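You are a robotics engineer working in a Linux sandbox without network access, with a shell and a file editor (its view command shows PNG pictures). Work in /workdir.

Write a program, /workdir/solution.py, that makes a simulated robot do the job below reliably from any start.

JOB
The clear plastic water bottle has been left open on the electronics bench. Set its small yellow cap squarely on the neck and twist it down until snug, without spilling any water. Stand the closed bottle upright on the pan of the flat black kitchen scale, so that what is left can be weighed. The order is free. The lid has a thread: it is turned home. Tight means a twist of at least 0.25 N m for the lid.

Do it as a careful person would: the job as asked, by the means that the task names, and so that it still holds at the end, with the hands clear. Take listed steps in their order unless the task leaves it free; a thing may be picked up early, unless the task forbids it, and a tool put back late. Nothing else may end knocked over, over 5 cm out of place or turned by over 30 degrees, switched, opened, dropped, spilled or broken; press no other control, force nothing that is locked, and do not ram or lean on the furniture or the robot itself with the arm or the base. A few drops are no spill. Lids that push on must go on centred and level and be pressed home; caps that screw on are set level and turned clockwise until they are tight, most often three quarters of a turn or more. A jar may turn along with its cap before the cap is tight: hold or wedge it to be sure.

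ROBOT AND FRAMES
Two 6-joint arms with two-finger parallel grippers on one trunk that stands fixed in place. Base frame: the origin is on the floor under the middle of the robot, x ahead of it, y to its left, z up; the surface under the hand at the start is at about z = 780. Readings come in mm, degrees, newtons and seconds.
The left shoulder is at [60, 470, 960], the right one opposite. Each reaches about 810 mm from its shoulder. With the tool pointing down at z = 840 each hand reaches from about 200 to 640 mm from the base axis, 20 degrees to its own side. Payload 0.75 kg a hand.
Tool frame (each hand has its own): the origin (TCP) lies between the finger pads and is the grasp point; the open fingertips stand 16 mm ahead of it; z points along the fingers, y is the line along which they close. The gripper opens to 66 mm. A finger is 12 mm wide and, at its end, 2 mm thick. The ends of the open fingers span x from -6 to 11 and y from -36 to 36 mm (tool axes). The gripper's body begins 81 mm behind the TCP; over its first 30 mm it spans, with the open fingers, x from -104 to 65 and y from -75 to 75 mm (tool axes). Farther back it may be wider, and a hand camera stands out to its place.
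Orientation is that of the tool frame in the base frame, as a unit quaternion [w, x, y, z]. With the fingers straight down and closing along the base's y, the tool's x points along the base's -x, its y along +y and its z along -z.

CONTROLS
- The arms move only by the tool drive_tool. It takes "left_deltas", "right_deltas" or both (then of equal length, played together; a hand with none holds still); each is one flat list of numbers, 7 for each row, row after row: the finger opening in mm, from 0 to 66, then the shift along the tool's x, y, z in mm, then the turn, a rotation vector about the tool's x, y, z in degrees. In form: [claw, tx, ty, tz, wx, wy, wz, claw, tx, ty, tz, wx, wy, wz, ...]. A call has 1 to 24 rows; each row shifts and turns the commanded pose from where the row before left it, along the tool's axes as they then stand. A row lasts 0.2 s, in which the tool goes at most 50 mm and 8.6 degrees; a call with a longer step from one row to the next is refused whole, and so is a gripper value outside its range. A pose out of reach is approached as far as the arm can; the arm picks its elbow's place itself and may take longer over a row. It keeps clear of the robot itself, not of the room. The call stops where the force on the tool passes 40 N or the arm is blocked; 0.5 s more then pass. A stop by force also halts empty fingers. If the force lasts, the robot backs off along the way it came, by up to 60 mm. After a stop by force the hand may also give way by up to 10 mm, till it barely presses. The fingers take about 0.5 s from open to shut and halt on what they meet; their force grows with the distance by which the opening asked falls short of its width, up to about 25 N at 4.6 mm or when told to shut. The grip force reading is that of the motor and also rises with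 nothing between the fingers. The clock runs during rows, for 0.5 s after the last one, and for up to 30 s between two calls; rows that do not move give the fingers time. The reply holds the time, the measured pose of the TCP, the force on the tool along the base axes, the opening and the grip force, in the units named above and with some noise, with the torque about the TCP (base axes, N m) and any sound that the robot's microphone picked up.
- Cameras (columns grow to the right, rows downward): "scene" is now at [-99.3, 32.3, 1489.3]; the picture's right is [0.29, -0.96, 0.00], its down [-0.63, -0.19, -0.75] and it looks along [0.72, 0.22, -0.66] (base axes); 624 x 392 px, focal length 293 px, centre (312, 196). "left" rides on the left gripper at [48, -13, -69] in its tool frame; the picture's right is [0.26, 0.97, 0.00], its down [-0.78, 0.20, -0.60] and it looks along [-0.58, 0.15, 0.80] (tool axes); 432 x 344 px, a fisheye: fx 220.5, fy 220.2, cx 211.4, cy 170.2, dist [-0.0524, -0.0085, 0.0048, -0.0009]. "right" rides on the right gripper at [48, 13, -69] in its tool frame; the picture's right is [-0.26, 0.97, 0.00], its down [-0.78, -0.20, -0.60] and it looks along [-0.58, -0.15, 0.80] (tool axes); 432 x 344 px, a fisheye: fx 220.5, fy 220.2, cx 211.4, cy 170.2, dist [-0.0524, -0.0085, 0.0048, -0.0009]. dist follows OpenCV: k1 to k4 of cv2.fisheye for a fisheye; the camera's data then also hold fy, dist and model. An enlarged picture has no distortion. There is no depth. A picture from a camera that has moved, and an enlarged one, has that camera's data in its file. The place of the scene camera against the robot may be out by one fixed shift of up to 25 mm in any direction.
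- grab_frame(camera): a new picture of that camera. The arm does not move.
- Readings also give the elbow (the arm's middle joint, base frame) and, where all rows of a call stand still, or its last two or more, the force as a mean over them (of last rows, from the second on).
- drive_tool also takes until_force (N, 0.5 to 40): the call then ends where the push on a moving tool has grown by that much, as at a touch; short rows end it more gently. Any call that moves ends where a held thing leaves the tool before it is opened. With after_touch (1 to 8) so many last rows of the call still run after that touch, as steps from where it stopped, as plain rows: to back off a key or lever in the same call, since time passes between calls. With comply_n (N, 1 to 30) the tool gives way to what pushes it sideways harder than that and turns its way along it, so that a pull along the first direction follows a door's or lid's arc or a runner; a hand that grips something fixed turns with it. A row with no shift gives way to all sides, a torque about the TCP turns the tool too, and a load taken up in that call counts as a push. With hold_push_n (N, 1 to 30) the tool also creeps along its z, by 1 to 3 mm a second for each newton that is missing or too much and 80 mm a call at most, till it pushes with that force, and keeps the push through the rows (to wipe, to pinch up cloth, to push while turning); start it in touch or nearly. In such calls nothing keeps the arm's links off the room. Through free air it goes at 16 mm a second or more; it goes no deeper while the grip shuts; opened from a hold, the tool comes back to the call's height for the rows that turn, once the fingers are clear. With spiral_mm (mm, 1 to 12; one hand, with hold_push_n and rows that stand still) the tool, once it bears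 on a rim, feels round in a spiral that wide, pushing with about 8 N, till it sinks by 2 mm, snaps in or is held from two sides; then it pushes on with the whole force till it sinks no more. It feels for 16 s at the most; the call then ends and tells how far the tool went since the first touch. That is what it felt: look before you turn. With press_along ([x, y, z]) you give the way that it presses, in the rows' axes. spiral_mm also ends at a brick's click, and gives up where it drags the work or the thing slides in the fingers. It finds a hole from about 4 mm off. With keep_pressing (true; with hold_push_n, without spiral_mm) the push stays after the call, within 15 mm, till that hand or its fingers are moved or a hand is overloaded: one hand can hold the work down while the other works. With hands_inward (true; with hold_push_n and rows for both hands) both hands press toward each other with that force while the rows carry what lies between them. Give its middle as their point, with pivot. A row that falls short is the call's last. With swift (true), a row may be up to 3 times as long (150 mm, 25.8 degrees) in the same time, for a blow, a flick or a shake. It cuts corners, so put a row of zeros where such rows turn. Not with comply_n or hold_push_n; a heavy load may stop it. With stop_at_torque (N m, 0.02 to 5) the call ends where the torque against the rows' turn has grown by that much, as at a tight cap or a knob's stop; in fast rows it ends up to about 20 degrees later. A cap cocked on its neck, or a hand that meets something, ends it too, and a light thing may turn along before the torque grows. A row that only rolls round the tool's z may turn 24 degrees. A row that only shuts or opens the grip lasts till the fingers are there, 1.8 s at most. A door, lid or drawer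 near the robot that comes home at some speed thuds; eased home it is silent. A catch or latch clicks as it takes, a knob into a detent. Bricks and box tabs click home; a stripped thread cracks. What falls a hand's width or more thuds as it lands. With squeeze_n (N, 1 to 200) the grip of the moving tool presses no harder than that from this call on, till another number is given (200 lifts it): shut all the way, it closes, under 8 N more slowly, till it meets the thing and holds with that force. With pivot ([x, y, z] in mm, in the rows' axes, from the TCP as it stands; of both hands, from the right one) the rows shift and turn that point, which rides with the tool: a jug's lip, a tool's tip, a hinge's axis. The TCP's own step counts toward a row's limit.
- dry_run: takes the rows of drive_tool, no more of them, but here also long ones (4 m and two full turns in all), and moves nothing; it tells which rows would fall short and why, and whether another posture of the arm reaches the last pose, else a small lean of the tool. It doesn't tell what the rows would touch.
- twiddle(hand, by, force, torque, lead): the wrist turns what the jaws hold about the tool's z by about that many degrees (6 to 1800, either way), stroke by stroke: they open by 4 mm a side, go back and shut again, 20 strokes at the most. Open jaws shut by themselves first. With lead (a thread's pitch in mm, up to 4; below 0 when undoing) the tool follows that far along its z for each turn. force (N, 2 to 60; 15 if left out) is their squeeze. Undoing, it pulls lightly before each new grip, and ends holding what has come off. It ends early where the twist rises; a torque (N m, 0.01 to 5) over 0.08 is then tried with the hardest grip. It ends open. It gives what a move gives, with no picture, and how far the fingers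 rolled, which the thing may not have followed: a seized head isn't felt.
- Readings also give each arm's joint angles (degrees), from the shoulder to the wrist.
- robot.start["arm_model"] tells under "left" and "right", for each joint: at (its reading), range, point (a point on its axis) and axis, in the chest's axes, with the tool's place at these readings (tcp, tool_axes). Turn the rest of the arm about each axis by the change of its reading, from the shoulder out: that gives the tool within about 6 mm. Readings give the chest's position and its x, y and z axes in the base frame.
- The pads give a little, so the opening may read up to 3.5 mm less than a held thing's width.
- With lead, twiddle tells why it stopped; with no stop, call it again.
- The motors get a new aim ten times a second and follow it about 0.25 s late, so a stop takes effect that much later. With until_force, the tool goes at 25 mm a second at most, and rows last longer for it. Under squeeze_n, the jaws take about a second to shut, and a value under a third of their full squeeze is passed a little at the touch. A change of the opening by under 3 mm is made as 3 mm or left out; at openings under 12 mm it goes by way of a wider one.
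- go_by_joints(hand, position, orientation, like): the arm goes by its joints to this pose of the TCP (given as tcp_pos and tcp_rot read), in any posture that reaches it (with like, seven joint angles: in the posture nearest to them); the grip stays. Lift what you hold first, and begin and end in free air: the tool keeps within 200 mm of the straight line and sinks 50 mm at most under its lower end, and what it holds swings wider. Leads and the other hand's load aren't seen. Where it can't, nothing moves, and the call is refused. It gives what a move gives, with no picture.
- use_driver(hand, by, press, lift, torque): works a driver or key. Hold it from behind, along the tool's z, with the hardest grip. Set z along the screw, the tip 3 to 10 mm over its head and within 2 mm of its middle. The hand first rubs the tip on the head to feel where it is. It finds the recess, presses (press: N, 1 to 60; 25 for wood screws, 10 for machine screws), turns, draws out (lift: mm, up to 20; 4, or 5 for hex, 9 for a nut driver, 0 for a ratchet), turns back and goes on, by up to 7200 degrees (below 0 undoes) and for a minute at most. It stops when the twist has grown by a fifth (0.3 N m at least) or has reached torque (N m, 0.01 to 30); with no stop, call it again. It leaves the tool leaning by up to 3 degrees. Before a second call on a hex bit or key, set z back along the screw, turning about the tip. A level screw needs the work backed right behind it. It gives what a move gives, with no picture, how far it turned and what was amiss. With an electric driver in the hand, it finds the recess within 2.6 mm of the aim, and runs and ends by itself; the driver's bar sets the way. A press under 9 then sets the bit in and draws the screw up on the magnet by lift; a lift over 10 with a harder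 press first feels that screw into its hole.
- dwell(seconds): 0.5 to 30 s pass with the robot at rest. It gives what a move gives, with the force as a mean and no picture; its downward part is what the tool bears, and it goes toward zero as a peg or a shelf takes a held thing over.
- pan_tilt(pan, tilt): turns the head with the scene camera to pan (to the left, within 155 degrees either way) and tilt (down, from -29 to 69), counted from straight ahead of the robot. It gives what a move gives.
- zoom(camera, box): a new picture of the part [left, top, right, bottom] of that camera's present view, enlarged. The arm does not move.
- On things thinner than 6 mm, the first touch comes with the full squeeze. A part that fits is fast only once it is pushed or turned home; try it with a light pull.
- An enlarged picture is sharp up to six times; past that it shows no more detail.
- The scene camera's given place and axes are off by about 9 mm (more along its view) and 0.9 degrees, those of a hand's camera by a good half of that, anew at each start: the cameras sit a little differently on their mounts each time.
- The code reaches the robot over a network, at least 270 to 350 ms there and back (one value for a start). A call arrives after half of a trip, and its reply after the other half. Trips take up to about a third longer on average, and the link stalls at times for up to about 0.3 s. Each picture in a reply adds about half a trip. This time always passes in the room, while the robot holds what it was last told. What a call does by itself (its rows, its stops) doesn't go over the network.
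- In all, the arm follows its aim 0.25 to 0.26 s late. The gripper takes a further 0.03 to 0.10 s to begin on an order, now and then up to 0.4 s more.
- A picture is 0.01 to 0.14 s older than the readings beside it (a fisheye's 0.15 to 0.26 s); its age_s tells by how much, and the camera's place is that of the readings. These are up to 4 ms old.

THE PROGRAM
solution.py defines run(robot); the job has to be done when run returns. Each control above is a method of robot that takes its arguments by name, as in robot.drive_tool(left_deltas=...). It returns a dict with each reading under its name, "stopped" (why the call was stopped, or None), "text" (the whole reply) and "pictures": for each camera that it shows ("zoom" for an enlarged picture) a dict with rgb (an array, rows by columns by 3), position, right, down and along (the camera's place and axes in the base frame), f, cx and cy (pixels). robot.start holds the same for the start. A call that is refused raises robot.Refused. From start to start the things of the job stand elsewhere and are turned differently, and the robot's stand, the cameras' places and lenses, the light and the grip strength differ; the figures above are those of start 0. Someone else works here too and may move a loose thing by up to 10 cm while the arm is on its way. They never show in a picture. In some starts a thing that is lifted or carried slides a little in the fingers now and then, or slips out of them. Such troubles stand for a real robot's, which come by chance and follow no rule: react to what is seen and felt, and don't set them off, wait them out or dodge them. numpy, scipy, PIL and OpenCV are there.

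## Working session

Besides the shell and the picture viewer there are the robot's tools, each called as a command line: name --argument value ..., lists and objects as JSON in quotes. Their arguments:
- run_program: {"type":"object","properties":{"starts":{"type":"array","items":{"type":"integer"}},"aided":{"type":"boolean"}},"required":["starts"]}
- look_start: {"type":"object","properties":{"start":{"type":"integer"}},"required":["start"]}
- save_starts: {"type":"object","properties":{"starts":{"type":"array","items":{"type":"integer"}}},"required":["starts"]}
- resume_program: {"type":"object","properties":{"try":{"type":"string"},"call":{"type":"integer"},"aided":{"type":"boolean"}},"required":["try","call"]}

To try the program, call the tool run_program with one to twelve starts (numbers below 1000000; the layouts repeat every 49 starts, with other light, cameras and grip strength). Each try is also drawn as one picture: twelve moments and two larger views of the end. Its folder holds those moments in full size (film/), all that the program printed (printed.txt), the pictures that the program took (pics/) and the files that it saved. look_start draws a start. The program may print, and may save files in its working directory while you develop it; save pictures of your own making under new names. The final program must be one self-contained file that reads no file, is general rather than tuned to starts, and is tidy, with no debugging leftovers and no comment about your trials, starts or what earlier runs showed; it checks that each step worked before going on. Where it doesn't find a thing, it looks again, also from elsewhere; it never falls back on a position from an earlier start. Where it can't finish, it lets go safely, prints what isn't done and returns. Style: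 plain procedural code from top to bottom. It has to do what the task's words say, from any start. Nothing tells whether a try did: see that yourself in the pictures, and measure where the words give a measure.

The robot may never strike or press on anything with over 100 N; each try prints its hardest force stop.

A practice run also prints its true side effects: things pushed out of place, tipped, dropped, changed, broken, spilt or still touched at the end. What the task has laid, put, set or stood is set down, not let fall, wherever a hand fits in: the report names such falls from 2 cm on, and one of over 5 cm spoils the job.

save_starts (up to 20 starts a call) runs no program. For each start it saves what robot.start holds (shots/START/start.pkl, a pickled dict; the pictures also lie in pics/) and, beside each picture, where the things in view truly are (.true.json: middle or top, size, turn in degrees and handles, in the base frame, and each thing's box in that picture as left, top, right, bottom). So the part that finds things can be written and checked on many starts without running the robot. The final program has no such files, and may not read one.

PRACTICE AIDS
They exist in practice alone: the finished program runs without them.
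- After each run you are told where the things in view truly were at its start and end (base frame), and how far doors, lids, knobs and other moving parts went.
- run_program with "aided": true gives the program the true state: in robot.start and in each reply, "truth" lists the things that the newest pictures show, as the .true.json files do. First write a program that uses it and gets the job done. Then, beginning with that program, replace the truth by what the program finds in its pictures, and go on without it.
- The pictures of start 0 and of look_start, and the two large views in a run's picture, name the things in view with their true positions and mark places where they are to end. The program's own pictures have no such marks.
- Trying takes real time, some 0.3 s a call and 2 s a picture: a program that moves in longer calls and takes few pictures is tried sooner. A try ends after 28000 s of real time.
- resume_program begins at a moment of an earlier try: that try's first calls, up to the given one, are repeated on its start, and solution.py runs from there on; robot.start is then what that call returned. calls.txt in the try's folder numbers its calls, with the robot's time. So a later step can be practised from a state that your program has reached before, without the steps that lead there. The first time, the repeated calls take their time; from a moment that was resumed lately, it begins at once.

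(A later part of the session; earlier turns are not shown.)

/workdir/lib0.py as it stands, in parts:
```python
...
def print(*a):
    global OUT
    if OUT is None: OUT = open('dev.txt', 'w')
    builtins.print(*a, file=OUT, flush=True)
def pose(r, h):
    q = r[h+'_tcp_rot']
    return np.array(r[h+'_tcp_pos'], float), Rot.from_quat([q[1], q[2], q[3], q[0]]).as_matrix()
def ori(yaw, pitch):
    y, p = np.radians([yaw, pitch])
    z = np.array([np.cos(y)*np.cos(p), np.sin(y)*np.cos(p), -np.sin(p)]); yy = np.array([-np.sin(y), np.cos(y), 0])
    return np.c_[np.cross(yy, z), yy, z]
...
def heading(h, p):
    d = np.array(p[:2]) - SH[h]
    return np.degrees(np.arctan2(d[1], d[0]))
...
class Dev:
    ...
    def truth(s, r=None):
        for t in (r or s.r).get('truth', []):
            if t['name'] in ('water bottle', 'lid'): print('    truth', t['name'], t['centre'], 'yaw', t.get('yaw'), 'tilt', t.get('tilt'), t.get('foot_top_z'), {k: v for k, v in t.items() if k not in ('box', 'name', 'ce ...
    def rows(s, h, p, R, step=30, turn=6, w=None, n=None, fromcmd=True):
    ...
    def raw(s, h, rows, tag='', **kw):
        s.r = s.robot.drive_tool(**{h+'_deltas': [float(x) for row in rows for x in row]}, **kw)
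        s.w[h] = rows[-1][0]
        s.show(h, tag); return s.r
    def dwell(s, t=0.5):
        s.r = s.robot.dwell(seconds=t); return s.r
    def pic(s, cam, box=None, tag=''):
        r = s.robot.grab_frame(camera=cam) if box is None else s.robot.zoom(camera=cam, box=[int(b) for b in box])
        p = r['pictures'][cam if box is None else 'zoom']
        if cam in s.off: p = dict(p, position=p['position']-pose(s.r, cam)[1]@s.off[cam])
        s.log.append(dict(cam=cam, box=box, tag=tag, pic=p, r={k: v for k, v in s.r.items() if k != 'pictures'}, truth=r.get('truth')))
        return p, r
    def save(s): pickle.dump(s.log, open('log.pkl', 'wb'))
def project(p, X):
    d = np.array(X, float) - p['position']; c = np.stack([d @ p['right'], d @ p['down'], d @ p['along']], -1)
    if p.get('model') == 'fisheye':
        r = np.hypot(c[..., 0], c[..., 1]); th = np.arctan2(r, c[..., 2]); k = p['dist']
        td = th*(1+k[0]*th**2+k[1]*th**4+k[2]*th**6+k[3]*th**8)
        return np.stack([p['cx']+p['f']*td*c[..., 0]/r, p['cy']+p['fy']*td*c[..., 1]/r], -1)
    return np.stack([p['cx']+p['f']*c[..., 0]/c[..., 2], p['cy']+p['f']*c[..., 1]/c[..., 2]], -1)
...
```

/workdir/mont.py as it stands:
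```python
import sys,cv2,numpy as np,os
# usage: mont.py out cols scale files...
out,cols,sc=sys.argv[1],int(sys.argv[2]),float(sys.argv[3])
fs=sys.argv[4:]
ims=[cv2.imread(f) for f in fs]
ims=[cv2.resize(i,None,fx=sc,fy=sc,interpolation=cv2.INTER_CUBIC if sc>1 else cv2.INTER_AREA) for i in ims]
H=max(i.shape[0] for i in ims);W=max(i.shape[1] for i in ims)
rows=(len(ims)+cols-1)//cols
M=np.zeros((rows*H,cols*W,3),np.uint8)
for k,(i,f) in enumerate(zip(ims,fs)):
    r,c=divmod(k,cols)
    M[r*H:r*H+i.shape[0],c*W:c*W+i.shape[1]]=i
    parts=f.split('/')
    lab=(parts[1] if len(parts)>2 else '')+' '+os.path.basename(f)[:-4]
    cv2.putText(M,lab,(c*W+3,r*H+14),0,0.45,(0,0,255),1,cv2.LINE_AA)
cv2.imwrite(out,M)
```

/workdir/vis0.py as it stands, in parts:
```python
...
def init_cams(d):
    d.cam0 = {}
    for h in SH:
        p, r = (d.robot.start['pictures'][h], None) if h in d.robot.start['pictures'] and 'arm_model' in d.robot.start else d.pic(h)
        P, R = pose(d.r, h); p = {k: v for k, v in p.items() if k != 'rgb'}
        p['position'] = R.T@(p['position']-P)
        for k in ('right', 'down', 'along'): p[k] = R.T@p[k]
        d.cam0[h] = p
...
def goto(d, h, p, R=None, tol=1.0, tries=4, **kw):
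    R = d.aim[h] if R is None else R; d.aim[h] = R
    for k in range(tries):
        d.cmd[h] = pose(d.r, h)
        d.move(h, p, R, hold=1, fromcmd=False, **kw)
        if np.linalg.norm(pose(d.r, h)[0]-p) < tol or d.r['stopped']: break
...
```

```bash
cd /workdir; cut -c1-150 runs/007_start0/dev.txt | awk '!/truth lid/ || NR<30'; tail -3 runs/007_start0/calls.txt; python3 mont.py view/m.png 5 0.8 $(ls runs/007_start0/pics/*.png | tail -n 16 | head -10)
```

```text
 t=53.2 right p=[ 448.3 -142.4 1085.2] err=[-1.7 -2.4  5.2] rerr=[ 0.3 -0.4 -0.2] F=[-19.5, -17.7, -13.6] T=[0.28, -0.22, 0.0] w=66.0 g=0.1 stop=None
 t=55.7 right p=[452.  -99.2 903.6] err=[2.  0.8 3.6] rerr=[-0.  -0.3  0.6] F=[4.3, 3.9, 6.0] T=[-0.23, 0.29, 0.05] w=66.0 g=0.1 stop=None
calib right [ 5.8  0.5 -7.1] 0.65625
cap [452.3 -92.6 767.3] 1.063508535491195 0.8066666666666666 [ -4.4   5.  136.3]
 t=59.5 right p=[452.8 -91.8 827.7] err=[0.5 0.8 0.4] rerr=[-0.  -0.3 -0.1] F=[3.9, 3.9, 5.6] T=[-0.26, 0.24, 0.02] w=47.9 g=0.1 stop=None
 t=60.8 right p=[451.7 -91.5 826. ] err=[-0.6  1.1 -1.3] rerr=[-0.   0.1 -0.1] F=[-3.4, -4.4, 4.0] T=[0.11, -0.17, 0.01] w=47.9 g=0.1 stop=None
 t=62.0 right p=[450.9 -92.4 824.2] err=[-1.4  0.2 -3.1] rerr=[-0.2  0.4 -0.2] F=[6.3, 6.8, 4.8] T=[-0.28, 0.25, -0.02] w=47.9 g=0.1 stop=None
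cap [452.5 -97.8 777.4] 0.49413543401109905 0.9018759018759018 [ 2.2 -5.2 46.8]
 t=64.0 right p=[451.8 -98.5 811.8] err=[-0.7 -0.7 -3.6] rerr=[-0.   0.1 -0.1] F=[8.6, 9.7, 2.0] T=[-0.28, 0.25, -0.01] w=47.9 g=0.1 stop=None
 t=65.3 right p=[451.3 -99.4 811.4] err=[-1.2 -1.6 -4. ] rerr=[-0.1  0.3 -0.1] F=[-5.9, -5.0, -2.4] T=[0.19, -0.26, -0.02] w=47.9 g=0.1 stop=None
 t=66.5 right p=[452.2 -99.7 814.3] err=[-0.3 -1.9 -1.1] rerr=[-0.4  0.3  0.2] F=[-11.7, -12.0, -1.4] T=[0.32, -0.17, -0.04] w=47.9 g=0.0 stop=None
cap [453.1 -97.7 777.8] 0.5298910553555842 0.8686708860759493 [-2.4  0.8 36.5]
 t=68.5 right p=[456.8 -95.1 807.9] err=[ 3.7  2.6 11.6] rerr=[ 0.7 -0.8  0.2] F=[-0.9, -0.5, 3.9] T=[-0.28, 0.2, 0.02] w=47.9 g=0.1 stop=None
 t=69.9 right p=[454.1 -97.1 798.3] err=[1.  0.6 2. ] rerr=[ 0.3 -0.4 -0.3] F=[1.1, 0.4, 6.1] T=[-0.14, 0.21, 0.02] w=47.9 g=0.0 stop=None
 t=71.2 right p=[454.1 -97.1 798.2] err=[1.  0.6 1.9] rerr=[ 0.3 -0.4 -0.3] F=[-0.8, -1.9, 6.5] T=[0.09, 0.05, -0.03] w=47.8 g=0.0 stop=None
cap [453.5 -98.7 778.5] 0.6506407493101065 0.813588850174216 [ 1.7 -0.7 19.7]
grip t=74.7 right p=[451.  -94.4 797.4] err=[-2.1  3.3  1.1] rerr=[ 0.3 -0.   0.1] F=[5.8, 7.9, 9.6] T=[-0.14, 0.42, -0.01] w=30.9 g=12.7 stop=None
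    truth water bottle [467.0, 46.0, 922.0] yaw 108.0 tilt 1 [815.0, 1029.0] {}
    truth lid [446.0, -97.0, 787.0] yaw -89.0 tilt 0 [780.0, 793.0] {}
cap [450.7 -95.2 775.2] 0.9964062237139544 0.7932098765432098 [ 0.9 -0.4 22.2]
 t=76.9 right p=[ 446.4 -100.9  846. ] err=[ -4.3  -5.7 -29.2] rerr=[-2.2  2.1  0.1] F=[-2.3, -1.7, -8.4] T=[0.3, -0.19, -0.02] w=30.9 g=13.0 stop=Non
    truth water bottle [467.0, 46.0, 922.0] yaw 108.0 tilt 1 [815.0, 1030.0] {}
    truth lid [442.0, -105.0, 836.0] yaw -89.0 tilt 3 [828.0, 843.0] {}
 t=80.4 right p=[ 350.7 -250.2 1069. ] err=[ 0.7 -0.2  9. ] rerr=[ 1.  -1.   0.1] F=[12.8, 9.7, 4.5] T=[0.24, -0.26, 0.0] w=30.9 g=13.0 stop=None
    truth water bottle [467.0, 46.0, 923.0] yaw 108.0 tilt 1 [816.0, 1030.0] {}
    truth lid [348.0, -256.0, 1059.0] yaw -90.0 tilt 1 [1053.0, 1066.0] {}
 t=86.3 left p=[ 363.8  -61.3 1015. ] err=[-1.2  3.7 15.2] rerr=[-0.7 -1.5  0.2] F=[-7.9, 14.0, -2.0] T=[-0.44, -0.15, -0.02] w=31.5 g=24.1 stop=None
    truth water bottle [345.0, -65.0, 936.0] yaw 91.0 tilt 1 [829.0, 1044.0] {}
    truth lid [347.0, -257.0, 1059.0] yaw -90.0 tilt 1 [1052.0, 1066.0] {}
down t=88.2 left p=[ 363.8  -62.9 1006.8] err=[-1.2  2.1  7. ] rerr=[-0.5 -1.3  0.1] F=[-3.0, 5.5, 2.5] T=[0.44, 0.18, 0.01] w=31.5 g=24.0 stop=None
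    truth water bottle [344.0, -66.0, 929.0] yaw 91.0 tilt 1 [821.0, 1036.0] {}
down t=90.2 left p=[ 364.1  -63.6 1000.3] err=[-0.9  1.4  0.5] rerr=[-0.8 -1.4  0.1] F=[0.4, -0.7, 3.1] T=[0.45, 0.19, -0.01] w=31.5 g=24.1 stop=None
    truth water bottle [345.0, -67.0, 921.0] yaw 90.0 tilt 1 [813.0, 1028.0] {}
down t=92.2 left p=[364.5 -64.2 991. ] err=[-0.5  0.8 -8.8] rerr=[-0.9 -1.5  0. ] F=[0.9, 0.1, 3.0] T=[0.49, 0.17, -0.03] w=31.5 g=23.6 stop=None
    truth water bottle [345.0, -68.0, 913.0] yaw 90.0 tilt 1 [805.0, 1020.0] {}
down t=94.2 left p=[364.3 -64.7 982.4] err=[ -0.7   0.3 -17.4] rerr=[-1.1 -1.6 -0.1] F=[1.4, -2.0, 2.7] T=[0.43, 0.21, 0.02] w=31.5 g=24.0 stop=None
    truth water bottle [344.0, -68.0, 904.0] yaw 90.0 tilt 2 [797.0, 1012.0] {}
down t=96.1 left p=[364.  -64.5 973. ] err=[ -1.    0.5 -26.8] rerr=[-0.9 -1.5 -0.1] F=[1.2, -3.1, 3.5] T=[0.46, 0.15, -0.04] w=31.5 g=24.4 stop=None
    truth water bottle [344.0, -68.0, 895.0] yaw 90.0 tilt 1 [787.0, 1002.0] {}
down t=98.0 left p=[364.2 -64.7 965.2] err=[ -0.8   0.3 -34.6] rerr=[-0.9 -1.5 -0.1] F=[0.7, -1.4, 2.9] T=[0.49, 0.2, -0.02] w=31.5 g=23.7 stop=None
    truth water bottle [344.0, -68.0, 887.0] yaw 90.0 tilt 2 [780.0, 994.0] {}
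down t=99.9 left p=[364.2 -64.7 965.4] err=[ -0.8   0.3 -34.4] rerr=[-2.  -2.2 -0.2] F=[-2.6, 2.6, 7.1] T=[0.53, 0.14, -0.01] w=31.5 g=24.0 stop=None
    truth water bottle [344.0, -68.0, 887.0] yaw 90.0 tilt 1 [780.0, 994.0] {}
84 98.3 s grab_frame
85 99.9 s drive_tool
86 100.3 s grab_frame
```

View /workdir/view/m.png

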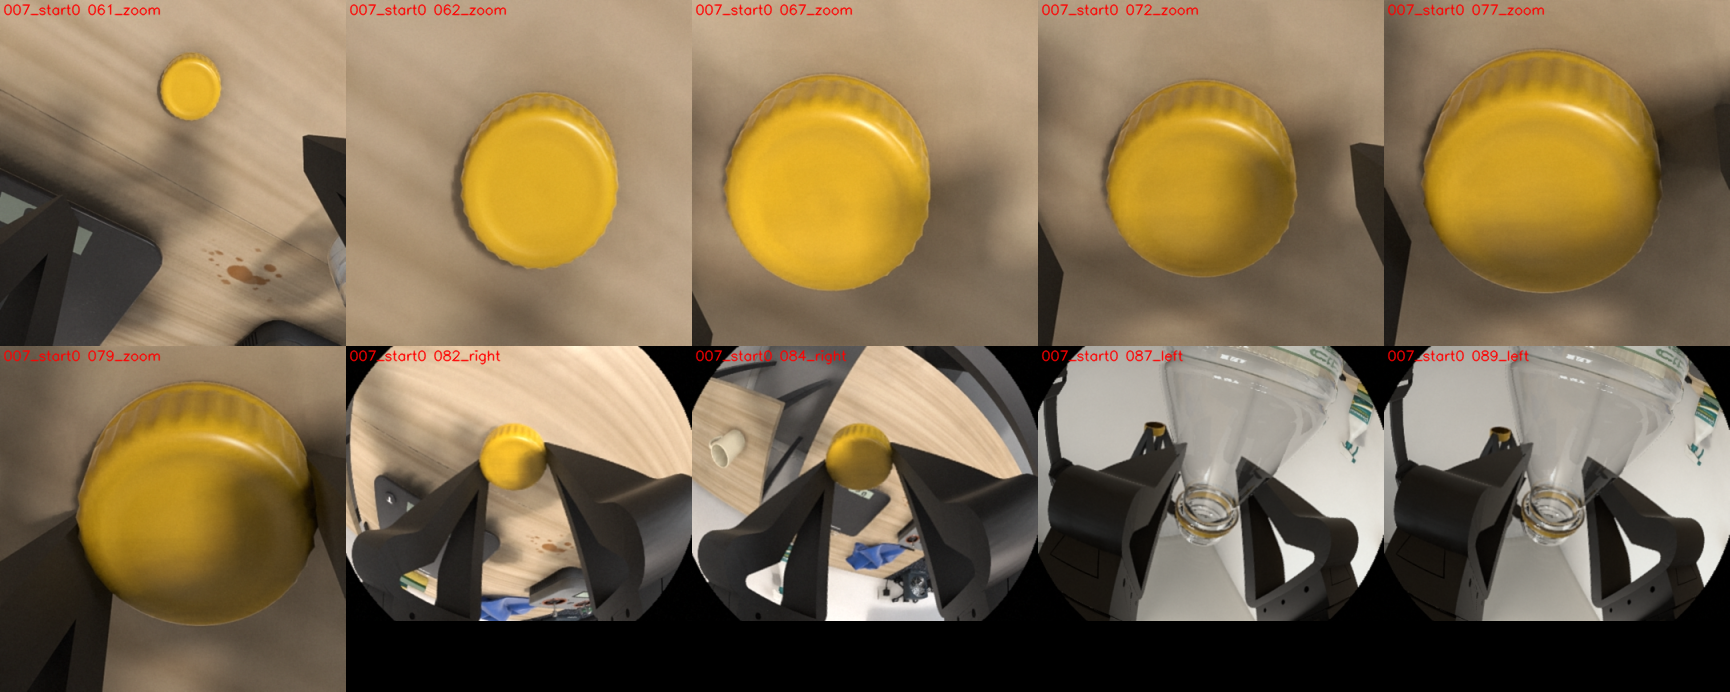

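```bash
cd /workdir; cat >> vis0.py <<'EOF'
def true_now(d, cam='right'):
    T = {t['name']: t for t in d.pic(cam)[1]['truth']}
    d.log.pop(); return T
EOF
cat > e5.py <<'EOF'
def run(robot):
  d = Dev(robot); init_cams(d); d.off['left'] = np.array([1.2, 3.25, 2.45]); d.off['right'] = np.array([6.05, .8, -6.9]); d.w['left'] = 0; d.w['right'] = 0
  try:
    W = np.array([344, -68, 993.]); Rr = ori(heading('right', W), 90)
    d.r = robot.pan_tilt(pan=-8, tilt=47)
    goto(d, 'right', W + [3, 7, 75], Rr, tries=1, step=15)
    for up in (45, 25, 12, 5):
        T = true_now(d); c = np.array(T['lid']['centre']); print(T['lid'], T['water bottle'])
        goto(d, 'right', pose(d.r, 'right')[0] + (W+[0, 0, up+6.5]-c), tries=1, step=5)
        d.dwell(.5); d.truth(d.pic('right')[1])
        d.pic('right', [150, 40, 270, 190], 'over')
        d.pic('left', [150, 170, 280, 300], 'over')
    p, _ = d.pic('scene'); u, v = project(p, W)
    d.pic('scene', [u-52, v-33, u+52, v+33])
  finally:
    d.save()
EOF
cat lib0.py vis0.py e5.py > solution.py
```

```text
(no output)
```

resume_program --try "runs/007_start0" --call 86 --aided true

```text
start 0: the program ran to its end; ended at 127 s after 29 calls; force stops 0; side effects: bottle is still touched; bottle/cap is still touched; picture: runs/008_start0/film.png
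truly, at the start (base frame, mm): water bottle middle [462.0, 43.0, 886.0], turned 107.0 degrees; kitchen scale pan top [675.0, -140.0, 798.0], turned -90.0 degrees; lid middle [450.0, -100.0, 786.0], turned -90.0 degrees
truly, at the end (base frame, mm): water bottle middle [344.0, -69.0, 887.0], turned 90.0 degrees; kitchen scale pan top [675.0, -140.0, 798.0], turned -90.0 degrees; lid middle [345.0, -68.0, 1005.0], turned -79.0 degrees; kitchen scale tare button middle [571.0, -195.0, 799.0], slid to -0.0 (shut 0.0, open 2.0); kitchen scale middle [657.0, -140.0, 789.0], turned -90.0 degrees; radio transmitter middle [649.0, 140.0, 800.0], turned -90.0 degrees
truly, parts that move: pitch stick turns from 0 (shut) to 24 (open) degrees: -0 at the start, -0 to -0 on the way, -0 at the end; kitchen scale tare button slides from 0 (shut) to 2 (open) mm: -0 at the start, -0 to -0 on the way, -0 at the end
```

```bash
cd /workdir; cut -c1-150 runs/008_start0/dev.txt | grep -v '^{'; tail -1 runs/008_start0/calls.txt; python3 mont.py view/m.png 5 0.9 $(ls runs/008_start0/pics/*zoom.png | tail -n 9) $(ls runs/008_start0/pics/*right.png | tail -n 1)
```

```text
 t=106.0 right p=[ 346.3  -62.2 1075.3] err=[-0.7 -1.2  7.3] rerr=[ 0.4 -1.1 -0.2] F=[-15.8, -24.5, -14.6] T=[0.34, -0.16, 0.07] w=30.9 g=13.1 stop=No
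 t=108.6 right p=[ 347.5  -60.6 1050.2] err=[ 0.2  2.6 -4.6] rerr=[-0.4  0.3  0.2] F=[9.5, 14.3, 9.5] T=[-0.34, 0.14, -0.03] w=30.9 g=13.4 stop=None
    truth water bottle [344.0, -69.0, 887.0] yaw 90.0 tilt 1 [780.0, 994.0] {}
    truth lid [344.0, -65.0, 1039.0] yaw -79.0 tilt 1 [1033.0, 1046.0] {}
 t=113.5 right p=[ 348.2  -62.4 1025. ] err=[  0.7   1.4 -10.5] rerr=[-1.2  0.9  0.2] F=[16.7, 25.3, 9.0] T=[-0.3, 0.23, -0.04] w=30.9 g=13.3 stop=Non
    truth water bottle [344.0, -69.0, 887.0] yaw 90.0 tilt 1 [780.0, 994.0] {}
    truth lid [345.0, -67.0, 1015.0] yaw -79.0 tilt 2 [1007.0, 1022.0] {}
 t=118.3 right p=[ 348.1  -64.1 1021.1] err=[ 0.9 -0.5 -0.4] rerr=[-0.2  0.   0. ] F=[16.8, 22.9, 7.4] T=[-0.2, 0.32, 0.0] w=30.9 g=13.3 stop=None
    truth water bottle [344.0, -69.0, 887.0] yaw 90.0 tilt 1 [780.0, 994.0] {}
    truth lid [345.0, -69.0, 1011.0] yaw -79.0 tilt 1 [1004.0, 1018.0] {}
 t=123.0 right p=[ 347.9  -63.6 1015.6] err=[ 0.8 -0.3  1.1] rerr=[ 0.1 -0.1  0. ] F=[15.6, 21.7, 6.3] T=[-0.26, 0.25, 0.05] w=30.9 g=13.2 stop=None
    truth water bottle [344.0, -69.0, 887.0] yaw 90.0 tilt 1 [780.0, 994.0] {}
    truth lid [345.0, -68.0, 1005.0] yaw -79.0 tilt 1 [999.0, 1012.0] {}
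115 126.7 s zoom
```

View /workdir/view/m.png

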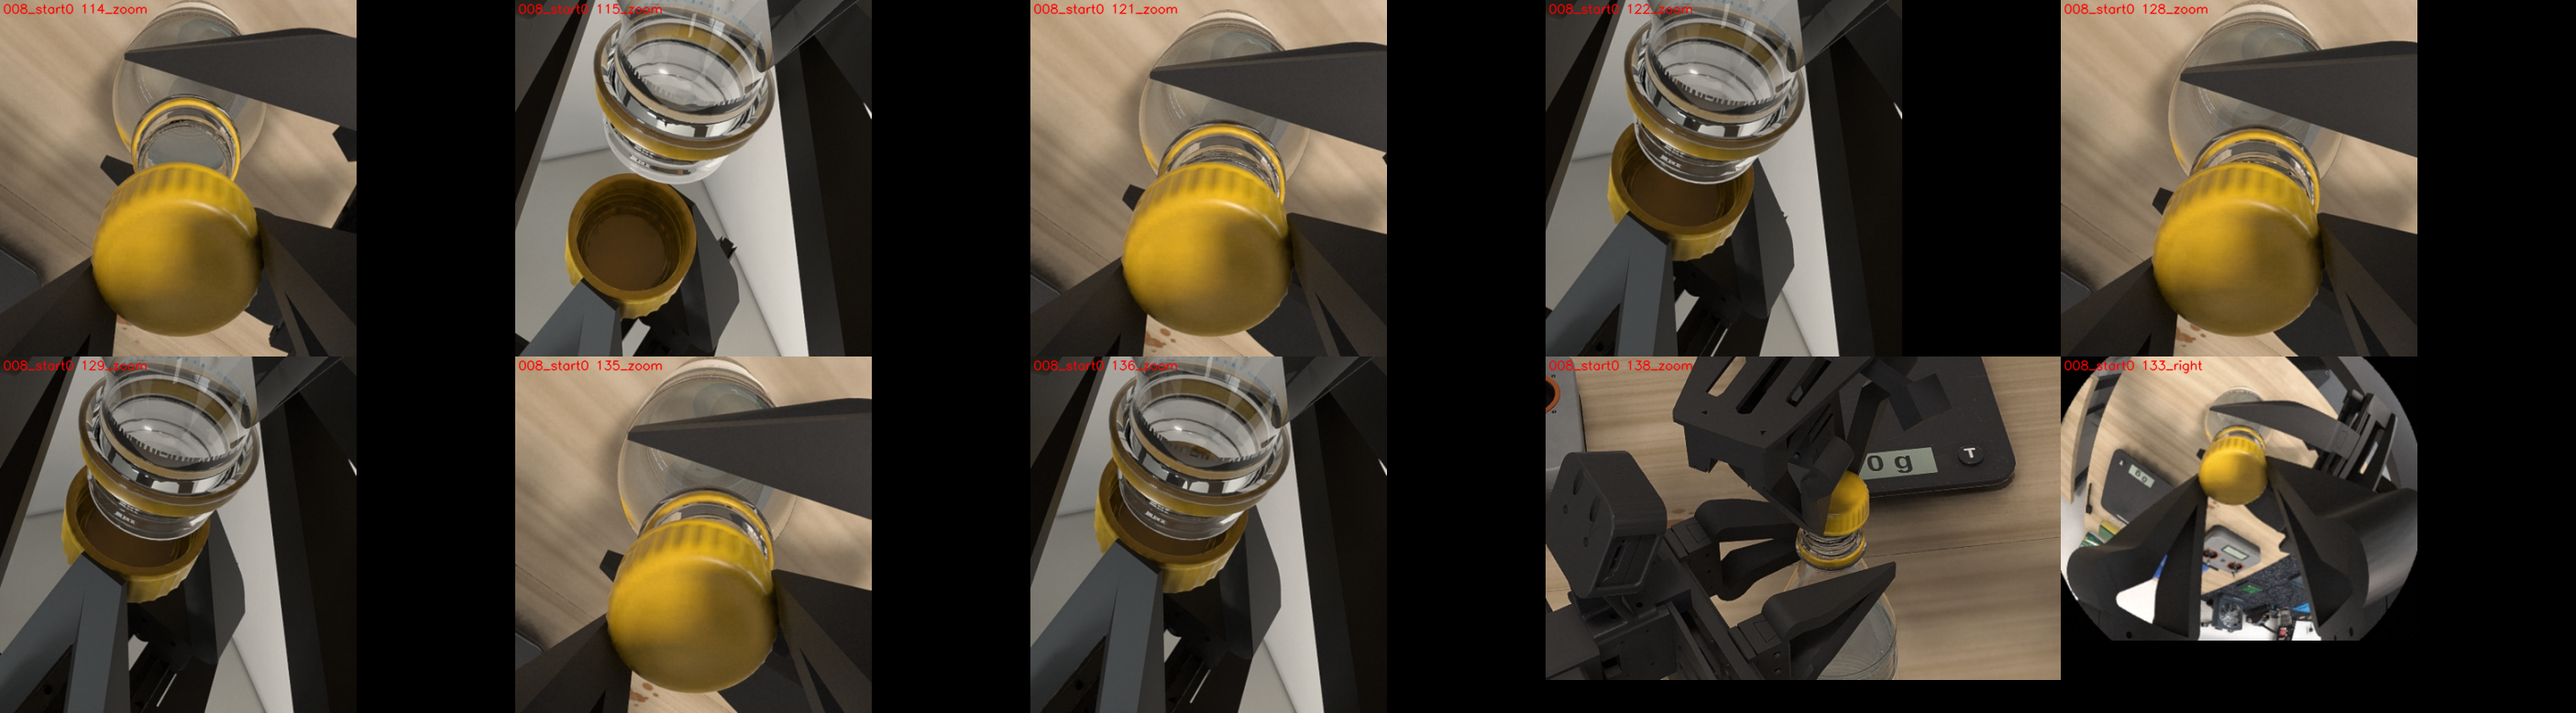

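```bash
cd /workdir; cat > e6.py <<'EOF'
def tr(d):
    T = true_now(d); b = T['water bottle']; l = T.get('lid', {})
    print('      B', b['centre'], b['yaw'], b['tilt'], b['foot_top_z'], ' L', l.get('centre'), l.get('yaw'), l.get('tilt'), l.get('foot_top_z'), {k: v for k, v in l.items() if k not in ('box', 'name', 'centre', 'yaw', 'tilt', 'size', 'foot_top_z')}, 'roll', d.r['right_joint angles'][6])
def run(robot):
  d = Dev(robot); init_cams(d); d.off['left'] = np.array([1.2, 3.25, 2.45]); d.off['right'] = np.array([6.05, .8, -6.9]); d.w['left'] = 0; d.w['right'] = 0
  try:
    d.raw('right', [[0, 0, 0, 0, 0, 0, 0]]*4, 'sq', squeeze_n=200); tr(d)
    for k in range(4):
        d.raw('right', [[0, 0, 0, 1.5, 0, 0, 0]]*3, 'down'); tr(d)
    d.pic('right', [150, 40, 270, 190], 'over')
    d.raw('right', [[0, 0, 0, 0, 0, 0, 0]]*8, 'push', hold_push_n=6); tr(d)
    d.pic('right', [150, 40, 270, 190], 'over'); d.pic('left', [150, 170, 280, 300], 'over')
    for k in range(5):
        d.raw('right', [[0, 0, 0, 0, 0, 0, 8]]*4, 'turn', hold_push_n=6); tr(d)
    d.pic('right', [150, 40, 270, 190], 'over'); d.pic('left', [150, 170, 280, 300], 'over')
  finally:
    d.save()
EOF
cat lib0.py vis0.py e6.py > solution.py
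```

```text
(no output)
```

resume_program --try "runs/008_start0" --call 115 --aided true

```text
start 0: the program ran to its end; ended at 154 s after 29 calls; force stops 0; side effects: bottle is still touched; bottle/cap is still touched; picture: runs/009_start0/film.png
truly, at the start (base frame, mm): water bottle middle [462.0, 43.0, 886.0], turned 107.0 degrees; kitchen scale pan top [675.0, -140.0, 798.0], turned -90.0 degrees; lid middle [450.0, -100.0, 786.0], turned -90.0 degrees
truly, at the end (base frame, mm): water bottle middle [350.0, -65.0, 887.0], turned 93.0 degrees; kitchen scale pan top [675.0, -140.0, 798.0], turned -90.0 degrees; lid middle [353.0, -62.0, 992.0], turned 120.0 degrees; kitchen scale tare button middle [571.0, -195.0, 799.0], slid to -0.0 (shut 0.0, open 2.0); kitchen scale middle [657.0, -140.0, 789.0], turned -90.0 degrees; radio transmitter middle [649.0, 140.0, 800.0], turned -90.0 degrees
truly, parts that move: kitchen scale tare button slides from 0 (shut) to 2 (open) mm: -0 at the start, -0 to -0 on the way, -0 at the end; pitch stick turns from 0 (shut) to 24 (open) degrees: -0 at the start, -0 to -0 on the way, -0 at the end; radio power key slides from 0 (shut) to 2 (open) mm: -0 at the start, -0 to -0 on the way, -0 at the end; throttle stick turns from 0 (shut) to 48 (open) degrees: -0 at the start, -0 to -0 on the way, -0 at the end; arming switch turns from 0 (shut) to 40 (open) degrees: -0 at the start, -0 to -0 on the way, -0 at the end
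```

```bash
cd /workdir; R=$(ls -d runs/* | tail -1); cut -c1-220 $R/dev.txt | sed 's/err=\[[^]]*\] rerr/rerr/'; tail -1 $R/calls.txt; python3 mont.py view/m.png 5 0.8 $(ls $R/pics/*zoom.png | tail -n 5)
```

```text
sq t=129.4 right p=[ 347.8  -63.6 1014.7] rerr=[-0.  -0.2 -0. ] F=[16.2, 22.2, 6.2] T=[-0.22, 0.27, 0.02] w=30.6 g=24.6 stop=None
      B [344.0, -69.0, 887.0] 90.0 1 [780.0, 994.0]  L [345.0, -68.0, 1004.0] -79.0 1 [998.0, 1011.0] {} roll -0.1
down t=131.4 right p=[ 347.7  -63.4 1011.5] rerr=[ 0.1 -0.2  0. ] F=[16.4, 22.4, 6.3] T=[-0.27, 0.26, 0.05] w=30.6 g=24.3 stop=None
      B [344.0, -69.0, 887.0] 90.0 1 [780.0, 994.0]  L [345.0, -68.0, 1000.0] -79.0 1 [993.0, 1007.0] {} roll -0.1
down t=133.4 right p=[ 347.2  -63.3 1010.2] rerr=[ 0.4 -0.5  0. ] F=[15.5, 20.4, 8.4] T=[-0.26, 0.28, 0.01] w=30.6 g=24.5 stop=None
      B [344.0, -69.0, 887.0] 90.0 1 [780.0, 994.0]  L [344.0, -68.0, 1000.0] -79.0 1 [993.0, 1007.0] {} roll -0.1
down t=135.3 right p=[ 347.6  -62.8 1009.9] rerr=[ 0.7 -0.7  0. ] F=[13.7, 18.0, 11.3] T=[-0.25, 0.3, 0.04] w=30.6 g=24.4 stop=None
      B [344.0, -69.0, 887.0] 90.0 1 [780.0, 994.0]  L [345.0, -67.0, 999.0] -79.0 1 [992.0, 1006.0] {} roll -0.1
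down t=137.2 right p=[ 346.8  -63.1 1003.8] rerr=[ 0.6 -0.6  0. ] F=[14.1, 18.9, 9.8] T=[-0.35, 0.41, 0.04] w=30.6 g=24.4 stop=None
      B [345.0, -68.0, 887.0] 90.0 1 [780.0, 994.0]  L [344.0, -67.0, 993.0] -79.0 1 [986.0, 1000.0] {} roll -0.1
push t=140.7 right p=[ 346.8  -63.2 1003.8] rerr=[ 1.4 -1.1  0. ] F=[10.1, 15.2, 13.9] T=[-0.44, 0.53, 0.01] w=30.6 g=24.4 stop=None
      B [345.0, -68.0, 887.0] 90.0 1 [780.0, 994.0]  L [344.0, -67.0, 993.0] -79.0 1 [986.0, 1000.0] {} roll -0.1
turn t=143.9 right p=[ 349.6  -65.5 1003.4] rerr=[  1.8  -1.2 -31.6] F=[0.3, -2.4, 3.3] T=[-0.27, -0.32, 0.09] w=30.6 g=24.0 stop=None
      B [345.0, -68.0, 887.0] 91.0 1 [780.0, 994.0]  L [345.0, -67.0, 993.0] -111.0 0 [986.0, 999.0] {} roll 31.3
turn t=146.0 right p=[ 351.   -68.3 1002.9] rerr=[  2.1  -1.1 -63.7] F=[5.8, 3.8, 12.4] T=[-0.75, 0.15, 0.16] w=30.6 g=24.0 stop=None
      B [346.0, -68.0, 887.0] 91.0 1 [780.0, 994.0]  L [346.0, -67.0, 993.0] -143.0 0 [986.0, 999.0] {} roll 63.3
turn t=148.1 right p=[ 351.8  -70.2 1001.8] rerr=[  2.3  -0.6 -95.8] F=[3.1, -1.9, 14.5] T=[-0.56, 0.24, 0.09] w=30.8 g=25.0 stop=None
      B [347.0, -67.0, 887.0] 91.0 1 [780.0, 994.0]  L [348.0, -65.0, 992.0] -175.0 1 [986.0, 999.0] {} roll 95.1
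turn t=150.2 right p=[ 351.1  -70.6 1001.1] rerr=[   2.7    0.3 -127.9] F=[5.7, 0.6, 16.7] T=[-0.59, 0.43, 0.08] w=30.9 g=25.1 stop=None
      B [348.0, -66.0, 887.0] 92.0 2 [779.0, 995.0]  L [350.0, -64.0, 992.0] 154.0 2 [985.0, 999.0] {} roll 127.3
turn t=152.3 right p=[ 350.5  -69.  1000.8] rerr=[   2.9    1.9 -160.4] F=[8.5, 4.3, 18.8] T=[-0.45, 0.57, 0.07] w=30.9 g=24.4 stop=None
      B [350.0, -66.0, 887.0] 93.0 3 [779.0, 996.0]  L [353.0, -62.0, 992.0] 120.0 3 [985.0, 999.0] {} roll 159.7
144 153.7 s zoom
```

View /workdir/view/m.png

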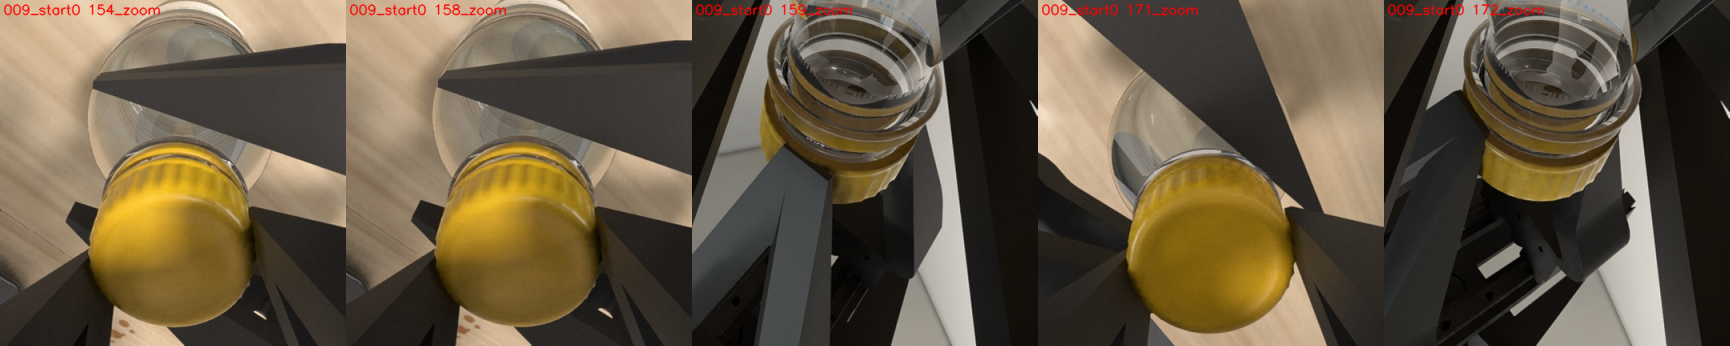

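```bash
cd /workdir; cat > e7.py <<'EOF'
def run(robot):
  d = Dev(robot); d.w['left'] = 0; d.w['right'] = 0
  try:
    d.raw('right', [[0, 0, 0, -10, 0, 0, 0]]*6, 'up', squeeze_n=200)
    d.raw('right', [[0, 0, 0, 0, 0, 0, -16]]*10, 'roll')
    for sgn in (1, -1):
      for k in range(8):
        d.r = robot.drive_tool(right_deltas=[0, 0, 0, 0, 0, 0, sgn*10]*4+[0]*14)
        l = true_now(d)['lid']; P, R = pose(d.r, 'right')
        print(d.r['right_joint angles'], P, np.array(l['centre'])-P, l['yaw'], l['tilt'], d.r['right_wrist_torque'])
  finally:
    d.save()
EOF
cat lib0.py vis0.py e7.py > solution.py
```

```text
(no output)
```

resume_program --try "runs/008_start0" --call 115 --aided true

```text
start 0: the program ran to its end; ended at 172 s after 34 calls; force stops 0; side effects: bottle is still touched; bottle/cap is still touched; picture: runs/010_start0/film.png
truly, at the start (base frame, mm): water bottle middle [462.0, 43.0, 886.0], turned 107.0 degrees; kitchen scale pan top [675.0, -140.0, 798.0], turned -90.0 degrees; lid middle [450.0, -100.0, 786.0], turned -90.0 degrees
truly, at the end (base frame, mm): water bottle middle [344.0, -69.0, 887.0], turned 90.0 degrees; kitchen scale pan top [675.0, -140.0, 798.0], turned -90.0 degrees; lid middle [350.0, -61.0, 1077.0], turned 81.0 degrees; kitchen scale tare button middle [571.0, -195.0, 799.0], slid to -0.0 (shut 0.0, open 2.0); kitchen scale middle [657.0, -140.0, 789.0], turned -90.0 degrees; radio transmitter middle [649.0, 140.0, 800.0], turned -90.0 degrees
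truly, parts that move: kitchen scale tare button slides from 0 (shut) to 2 (open) mm: -0 at the start, -0 to -0 on the way, -0 at the end; pitch stick turns from 0 (shut) to 24 (open) degrees: -0 at the start, -0 to -0 on the way, -0 at the end; radio power key slides from 0 (shut) to 2 (open) mm: -0 at the start, -0 to -0 on the way, -0 at the end; throttle stick turns from 0 (shut) to 48 (open) degrees: -0 at the start, -0 to -0 on the way, -0 at the end; arming switch turns from 0 (shut) to 40 (open) degrees: -0 at the start, -0 to -0 on the way, -0 at the end
```

```bash
cd /workdir; R=$(ls -d runs/* | tail -1); cut -c1-220 $R/dev.txt | sed 's/err=\[[^]]*\] rerr/rerr/'
```

```text
up t=128.9 right p=[ 344.6  -67.9 1089.7] rerr=[ 1.6 -1.3 -0.2] F=[-15.3, -22.4, -14.9] T=[0.35, -0.11, 0.03] w=30.6 g=24.2 stop=None
roll t=131.8 right p=[ 345.1  -66.8 1088.6] rerr=[ -1.5  -2.4 159.1] F=[-4.2, -6.8, -2.7] T=[0.11, -0.01, -0.02] w=30.6 g=24.3 stop=None
[54.8, 30.8, 0.0, 39.3, -0.2, 108.2, -120.2] [ 344.4  -67.7 1090.4] [  6.6   0.7 -10.4] 41.0 3 [0.27, -0.28, 0.01]
[54.8, 30.8, 0.0, 39.2, -0.2, 108.1, -80.2] [ 344.7  -67.  1090.2] [  5.3  -4.  -10.2] 1.0 2 [0.24, -0.22, 0.01]
[54.9, 30.8, 0.0, 39.4, -0.2, 108.0, -39.9] [ 344.7  -66.7 1089.1] [  1.3  -5.3 -10.1] -39.0 1 [0.24, -0.26, 0.02]
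[54.9, 30.8, 0.0, 39.3, -0.2, 108.1, 0.0] [ 344.6  -66.8 1089.4] [ -3.6  -4.2 -10.4] -79.0 2 [0.05, -0.01, 0.04]
[54.9, 30.9, 0.0, 39.0, -0.1, 108.3, 39.7] [ 343.9  -67.  1090.4] [ -5.9  -1.  -10.4] -119.0 3 [0.25, -0.28, -0.04]
[54.9, 30.9, 0.0, 39.6, 0.0, 107.8, 80.0] [ 344.3  -66.3 1087.4] [ -5.3   3.3 -11.4] -159.0 4 [0.3, -0.18, 0.03]
[54.8, 30.9, 0.0, 39.2, 0.0, 108.3, 119.9] [ 344.   -66.9 1089.2] [ -2.    6.9 -10.2] 161.0 4 [-0.19, 0.16, 0.04]
[54.8, 30.9, 0.0, 39.0, -0.1, 108.2, 160.0] [ 344.6  -66.8 1090.2] [  2.4   6.8 -10.2] 121.0 4 [-0.25, 0.26, 0.08]
[54.8, 31.0, 0.0, 39.2, 0.0, 107.9, 120.2] [ 344.9  -66.  1088.8] [ -1.9   7.  -10.8] 160.0 4 [0.23, -0.29, -0.08]
[54.8, 31.0, 0.0, 39.2, 0.2, 107.9, 80.2] [ 344.4  -65.6 1088.7] [ -5.4   3.6 -10.7] -159.0 4 [-0.37, 0.13, -0.05]
[54.8, 31.0, 0.0, 39.1, 0.0, 108.1, 40.2] [ 344.2  -66.5 1088.8] [ -5.2  -0.5 -10.8] -119.0 3 [-0.23, 0.23, -0.01]
[54.8, 31.0, 0.0, 39.3, 0.0, 108.1, 0.3] [ 344.3  -66.3 1087.9] [ -3.3  -4.7 -10.9] -80.0 1 [0.11, 0.02, 0.01]
[54.8, 31.0, 0.0, 39.0, 0.1, 108.2, -39.6] [ 344.2  -66.2 1088.9] [ 0.8 -5.8 -9.9] -40.0 1 [-0.26, 0.25, -0.02]
[54.8, 31.0, 0.0, 39.3, 0.0, 107.8, -79.7] [ 344.8  -65.9 1087.7] [  5.2  -3.1 -10.7] 0.0 2 [-0.27, 0.24, 0.02]
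[54.8, 31.0, 0.0, 39.6, -0.1, 107.7, -119.8] [ 345.1  -65.7 1086.3] [  6.9  -0.3 -10.3] 40.0 3 [-0.34, 0.13, -0.03]
[54.8, 31.0, 0.0, 39.5, 0.1, 107.8, -159.8] [ 344.6  -65.9 1086.7] [  5.4   4.9 -10.7] 81.0 4 [0.32, -0.17, 0.0]
```

```bash
cd /workdir; cat >> vis0.py <<'EOF'
def tr(d):
    T = true_now(d); b = T.get('water bottle', {}); l = T.get('lid', {})
    print('      B', b.get('centre'), b.get('yaw'), b.get('tilt'), b.get('foot_top_z'), ' L', l.get('centre'), l.get('yaw'), l.get('tilt'), l.get('foot_top_z'), {k: v for k, v in l.items() if k not in ('box', 'name', 'centre', 'yaw', 'tilt', 'size', 'foot_top_z')} or '', 'roll', d.r['right_joint angles'][6])
EOF
cat > e8.py <<'EOF'
def run(robot):
  d = Dev(robot); d.w['left'] = 0; d.w['right'] = 0
  pv = [-6, 0, 10]
  try:
    for s in range(2):
        d.raw('right', [[46, 0, 0, 0, 0, 0, 0]]*4, 'open'); tr(d)
        if s == 0: d.raw('right', [[46, 0, 0, -3, 0, 0, 0]]*4, 'up'); tr(d)
        d.raw('right', [[46, 0, 0, 0, 0, 0, -8]]*20, 'back', pivot=[6, 0, 10]); tr(d)
        d.raw('right', [[0, 0, 0, 0, 0, 0, 0]]*5, 'shut'); tr(d)
        for k in range(8):
            d.raw('right', [[0, 0, 0, .1, 0, 0, 5]]*4, 'turn', pivot=[6, 0, 10], stop_at_torque=0.5); tr(d)
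            if d.r['stopped']: break
        if d.r['stopped']: break
    d.pic('right', [150, 40, 270, 190], 'over'); d.pic('left', [150, 170, 280, 300], 'over')
  finally:
    d.save()
EOF
cat lib0.py vis0.py e8.py > solution.py
```

```text
(no output)
```

resume_program --try "runs/009_start0" --call 144 --aided true

```text
start 0: the program ran to its end; ended at 185 s after 26 calls; force stops 0; side effects: bottle is still touched; picture: runs/011_start0/film.png
truly, at the start (base frame, mm): water bottle middle [462.0, 43.0, 886.0], turned 107.0 degrees; kitchen scale pan top [675.0, -140.0, 798.0], turned -90.0 degrees; lid middle [450.0, -100.0, 786.0], turned -90.0 degrees
truly, at the end (base frame, mm): water bottle middle [354.0, -62.0, 888.0], turned 96.0 degrees; kitchen scale pan top [675.0, -140.0, 798.0], turned -90.0 degrees; lid middle [360.0, -54.0, 991.0], turned 30.0 degrees; kitchen scale tare button middle [571.0, -195.0, 799.0], slid to -0.0 (shut 0.0, open 2.0); kitchen scale middle [657.0, -140.0, 789.0], turned -90.0 degrees; radio transmitter middle [649.0, 140.0, 800.0], turned -90.0 degrees
truly, parts that move: kitchen scale tare button slides from 0 (shut) to 2 (open) mm: -0 at the start, -0 to -0 on the way, -0 at the end; pitch stick turns from 0 (shut) to 24 (open) degrees: -0 at the start, -0 to -0 on the way, -0 at the end; radio power key slides from 0 (shut) to 2 (open) mm: -0 at the start, -0 to -0 on the way, -0 at the end; throttle stick turns from 0 (shut) to 48 (open) degrees: -0 at the start, -0 to -0 on the way, -0 at the end; arming switch turns from 0 (shut) to 40 (open) degrees: -0 at the start, -0 to -0 on the way, -0 at the end
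```

```bash
cd /workdir; R=$(ls -d runs/* | tail -1); cut -c1-260 $R/dev.txt | sed 's/err=\[[^]]*\] rerr=\[[^]]*\]//; s/ right / /; s/stop=None//' ; tail -1 $R/calls.txt
```

```text
open t=155.7 p=[347.4 -63.7 997.6]  F=[2.2, 1.7, 6.0] T=[-0.28, 0.13, 0.01] w=45.9 g=0.1 
      B [347.0, -67.0, 887.0] 93.0 1 [780.0, 994.0]  L [347.0, -65.0, 992.0] 120.0 1 [985.0, 999.0]  roll 160.1
up t=157.9 p=[ 346.2  -65.  1004.3]  F=[-12.6, -16.9, -8.2] T=[0.27, -0.23, 0.01] w=45.9 g=0.1 
      B [347.0, -67.0, 887.0] 93.0 1 [780.0, 994.0]  L [347.0, -65.0, 992.0] 120.0 1 [985.0, 999.0]  roll 160.1
back t=163.2 p=[ 351.2  -54.1 1005.1]  F=[-13.1, -18.8, -7.8] T=[0.2, -0.25, 0.0] w=45.9 g=0.0 
      B [347.0, -67.0, 887.0] 93.0 1 [780.0, 994.0]  L [347.0, -65.0, 992.0] 120.0 1 [985.0, 998.0]  roll 0.8
shut t=165.7 p=[ 353.   -55.2 1005.1]  F=[-10.9, -17.7, -1.0] T=[0.12, -0.45, -0.08] w=28.7 g=25.5 
      B [346.0, -68.0, 887.0] 93.0 1 [780.0, 994.0]  L [346.0, -66.0, 992.0] 124.0 1 [985.0, 998.0]  roll 0.2
turn t=168.0 p=[ 357.4  -58.1 1005. ]  F=[13.2, 13.7, 14.9] T=[-0.74, 0.17, 0.12] w=28.7 g=25.2 
      B [347.0, -67.0, 887.0] 93.0 1 [780.0, 994.0]  L [347.0, -65.0, 991.0] 104.0 1 [985.0, 998.0]  roll 19.2
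turn t=170.1 p=[ 360.6  -62.1 1004.7]  F=[13.4, 11.9, 16.9] T=[-0.66, 0.09, 0.18] w=28.7 g=24.4 
      B [347.0, -67.0, 887.0] 93.0 1 [780.0, 994.0]  L [348.0, -65.0, 991.0] 84.0 1 [984.0, 998.0]  roll 39.0
turn t=172.3 p=[ 361.8  -66.2 1004.5]  F=[6.8, 0.6, 10.7] T=[-0.29, 0.07, 0.26] w=28.6 g=25.1 
      B [348.0, -67.0, 887.0] 93.0 1 [780.0, 994.0]  L [348.0, -64.0, 991.0] 64.0 1 [984.0, 998.0]  roll 58.5
turn t=174.6 p=[ 362.1  -70.7 1004.5]  F=[13.7, 6.5, 17.3] T=[-1.08, 0.56, 0.24] w=28.4 g=25.4 
      B [348.0, -66.0, 887.0] 93.0 2 [779.0, 995.0]  L [349.0, -64.0, 991.0] 44.0 1 [984.0, 998.0]  roll 78.5
turn t=176.7 p=[ 361.1  -73.7 1004.7]  F=[11.7, 3.2, 17.7] T=[-0.68, 0.56, 0.38] w=28.2 g=24.6 
      B [349.0, -66.0, 887.0] 94.0 2 [779.0, 995.0]  L [351.0, -62.0, 991.0] 27.0 2 [984.0, 998.0]  roll 97.8
turn t=179.0 p=[ 363.7  -77.5 1005.6]  F=[14.1, 1.9, 16.3] T=[-0.56, 0.37, 0.23] w=21.4 g=24.9 
      B [352.0, -64.0, 888.0] 95.0 4 [779.0, 997.0]  L [356.0, -58.0, 991.0] 28.0 4 [983.0, 999.0]  roll 118.5
turn t=181.1 p=[ 362.5  -79.3 1006.1]  F=[15.6, 2.5, 15.1] T=[-0.58, -0.06, -0.06] w=4.1 g=7.4 
      B [354.0, -61.0, 888.0] 96.0 5 [778.0, 999.0]  L [360.0, -53.0, 991.0] 30.0 6 [983.0, 1000.0]  roll 139.6
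turn t=182.9 p=[ 363.5  -79.6 1006.5]  F=[-4.6, -6.0, -4.9] T=[0.27, -0.25, -0.05] w=0.0 g=19.5 stop=stopped in row 1 (right hand): the held thing left the tool; the commanded pose is now the measured one
    ['stopped in row 1 (right hand): the held thing left the tool; the commanded pose is now the measured one']
      B [354.0, -61.0, 888.0] 96.0 5 [778.0, 999.0]  L [360.0, -53.0, 991.0] 30.0 5 [983.0, 1000.0]  roll 140.7
170 184.3 s zoom
```

```bash
cd /workdir; cat > e9.py <<'EOF'
def quiet(d, h, rows, **kw):
    d.r = d.robot.drive_tool(**{h+'_deltas': [float(x) for row in rows for x in row]}, **kw); return d.r
def tmove(d, h, delta, R=None, step=6, **kw):
    P, R0 = pose(d.r, h); rows = d.rows(h, P+delta, R0 if R is None else R, step, 6, fromcmd=False)+[[d.w[h]]+[0]*6]
    return quiet(d, h, rows, **kw)
def state(d):
    T = true_now(d); b = T['water bottle']; l = T['lid']
    return np.array(b['centre']), np.array(l['centre']), b, l
def run(robot):
  d = Dev(robot); d.w['left'] = 0; d.w['right'] = 0
  try:
    R0 = ori(54.7, 90)
    quiet(d, 'right', [[0]*7]*3, squeeze_n=200)
    for off, tilt in (((2, 0), (0, 0)), ((3.5, 0), (0, 0)), ((0, -2.5), (0, 0)), ((0, -4), (0, 0)), ((0, 0), (6, 0)), ((0, 0), (0, 6)), ((0, 0), (-10, 0)), ((0, 0), (0, -10))):
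        R = R0@Rot.from_rotvec(np.radians([*tilt, 0])).as_matrix()
        tmove(d, 'right', np.array([0, 0, 1060-pose(d.r, 'right')[0][2]]))
        for z in (1030, 1015, 1008, 1003):
            B, L, b, l = state(d)
            tmove(d, 'right', np.r_[B[:2]+[.7, .7]+off-L[:2], z-L[2]], R)
        B, L, b, l = state(d); print('off', off, 'tilt', tilt, 'before', L-B, l['tilt'], b['tilt'], B)
        for k in range(2):
            quiet(d, 'right', [[0]*7]*10, hold_push_n=6)
            B, L, b, l = state(d); print('      after', L-B, l['tilt'], b['tilt'], pose(d.r, 'right')[0], d.r['right_force'], d.r['right_width'], d.r['stopped'])
  finally:
    d.save()
EOF
cat lib0.py vis0.py e9.py > solution.py
```

```text
(no output)
```

resume_program --try "runs/008_start0" --call 115 --aided true

```text
start 0: the program ran to its end; ended at 275 s after 113 calls; force stops 0; side effects: bottle is still touched; bottle/cap is still touched; picture: runs/012_start0/film.png
truly, at the start (base frame, mm): water bottle middle [462.0, 43.0, 886.0], turned 107.0 degrees; kitchen scale pan top [675.0, -140.0, 798.0], turned -90.0 degrees; lid middle [450.0, -100.0, 786.0], turned -90.0 degrees
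truly, at the end (base frame, mm): water bottle middle [343.0, -68.0, 887.0], turned 92.0 degrees; kitchen scale pan top [675.0, -140.0, 798.0], turned -90.0 degrees; lid middle [345.0, -64.0, 1003.0], turned -78.0 degrees; kitchen scale tare button middle [571.0, -195.0, 799.0], slid to -0.0 (shut 0.0, open 2.0); kitchen scale middle [657.0, -140.0, 789.0], turned -90.0 degrees; radio transmitter middle [649.0, 140.0, 800.0], turned -90.0 degrees
truly, parts that move: kitchen scale tare button slides from 0 (shut) to 2 (open) mm: -0 at the start, -0 to -0 on the way, -0 at the end; pitch stick turns from 0 (shut) to 24 (open) degrees: -0 at the start, -0 to -0 on the way, -0 at the end
```

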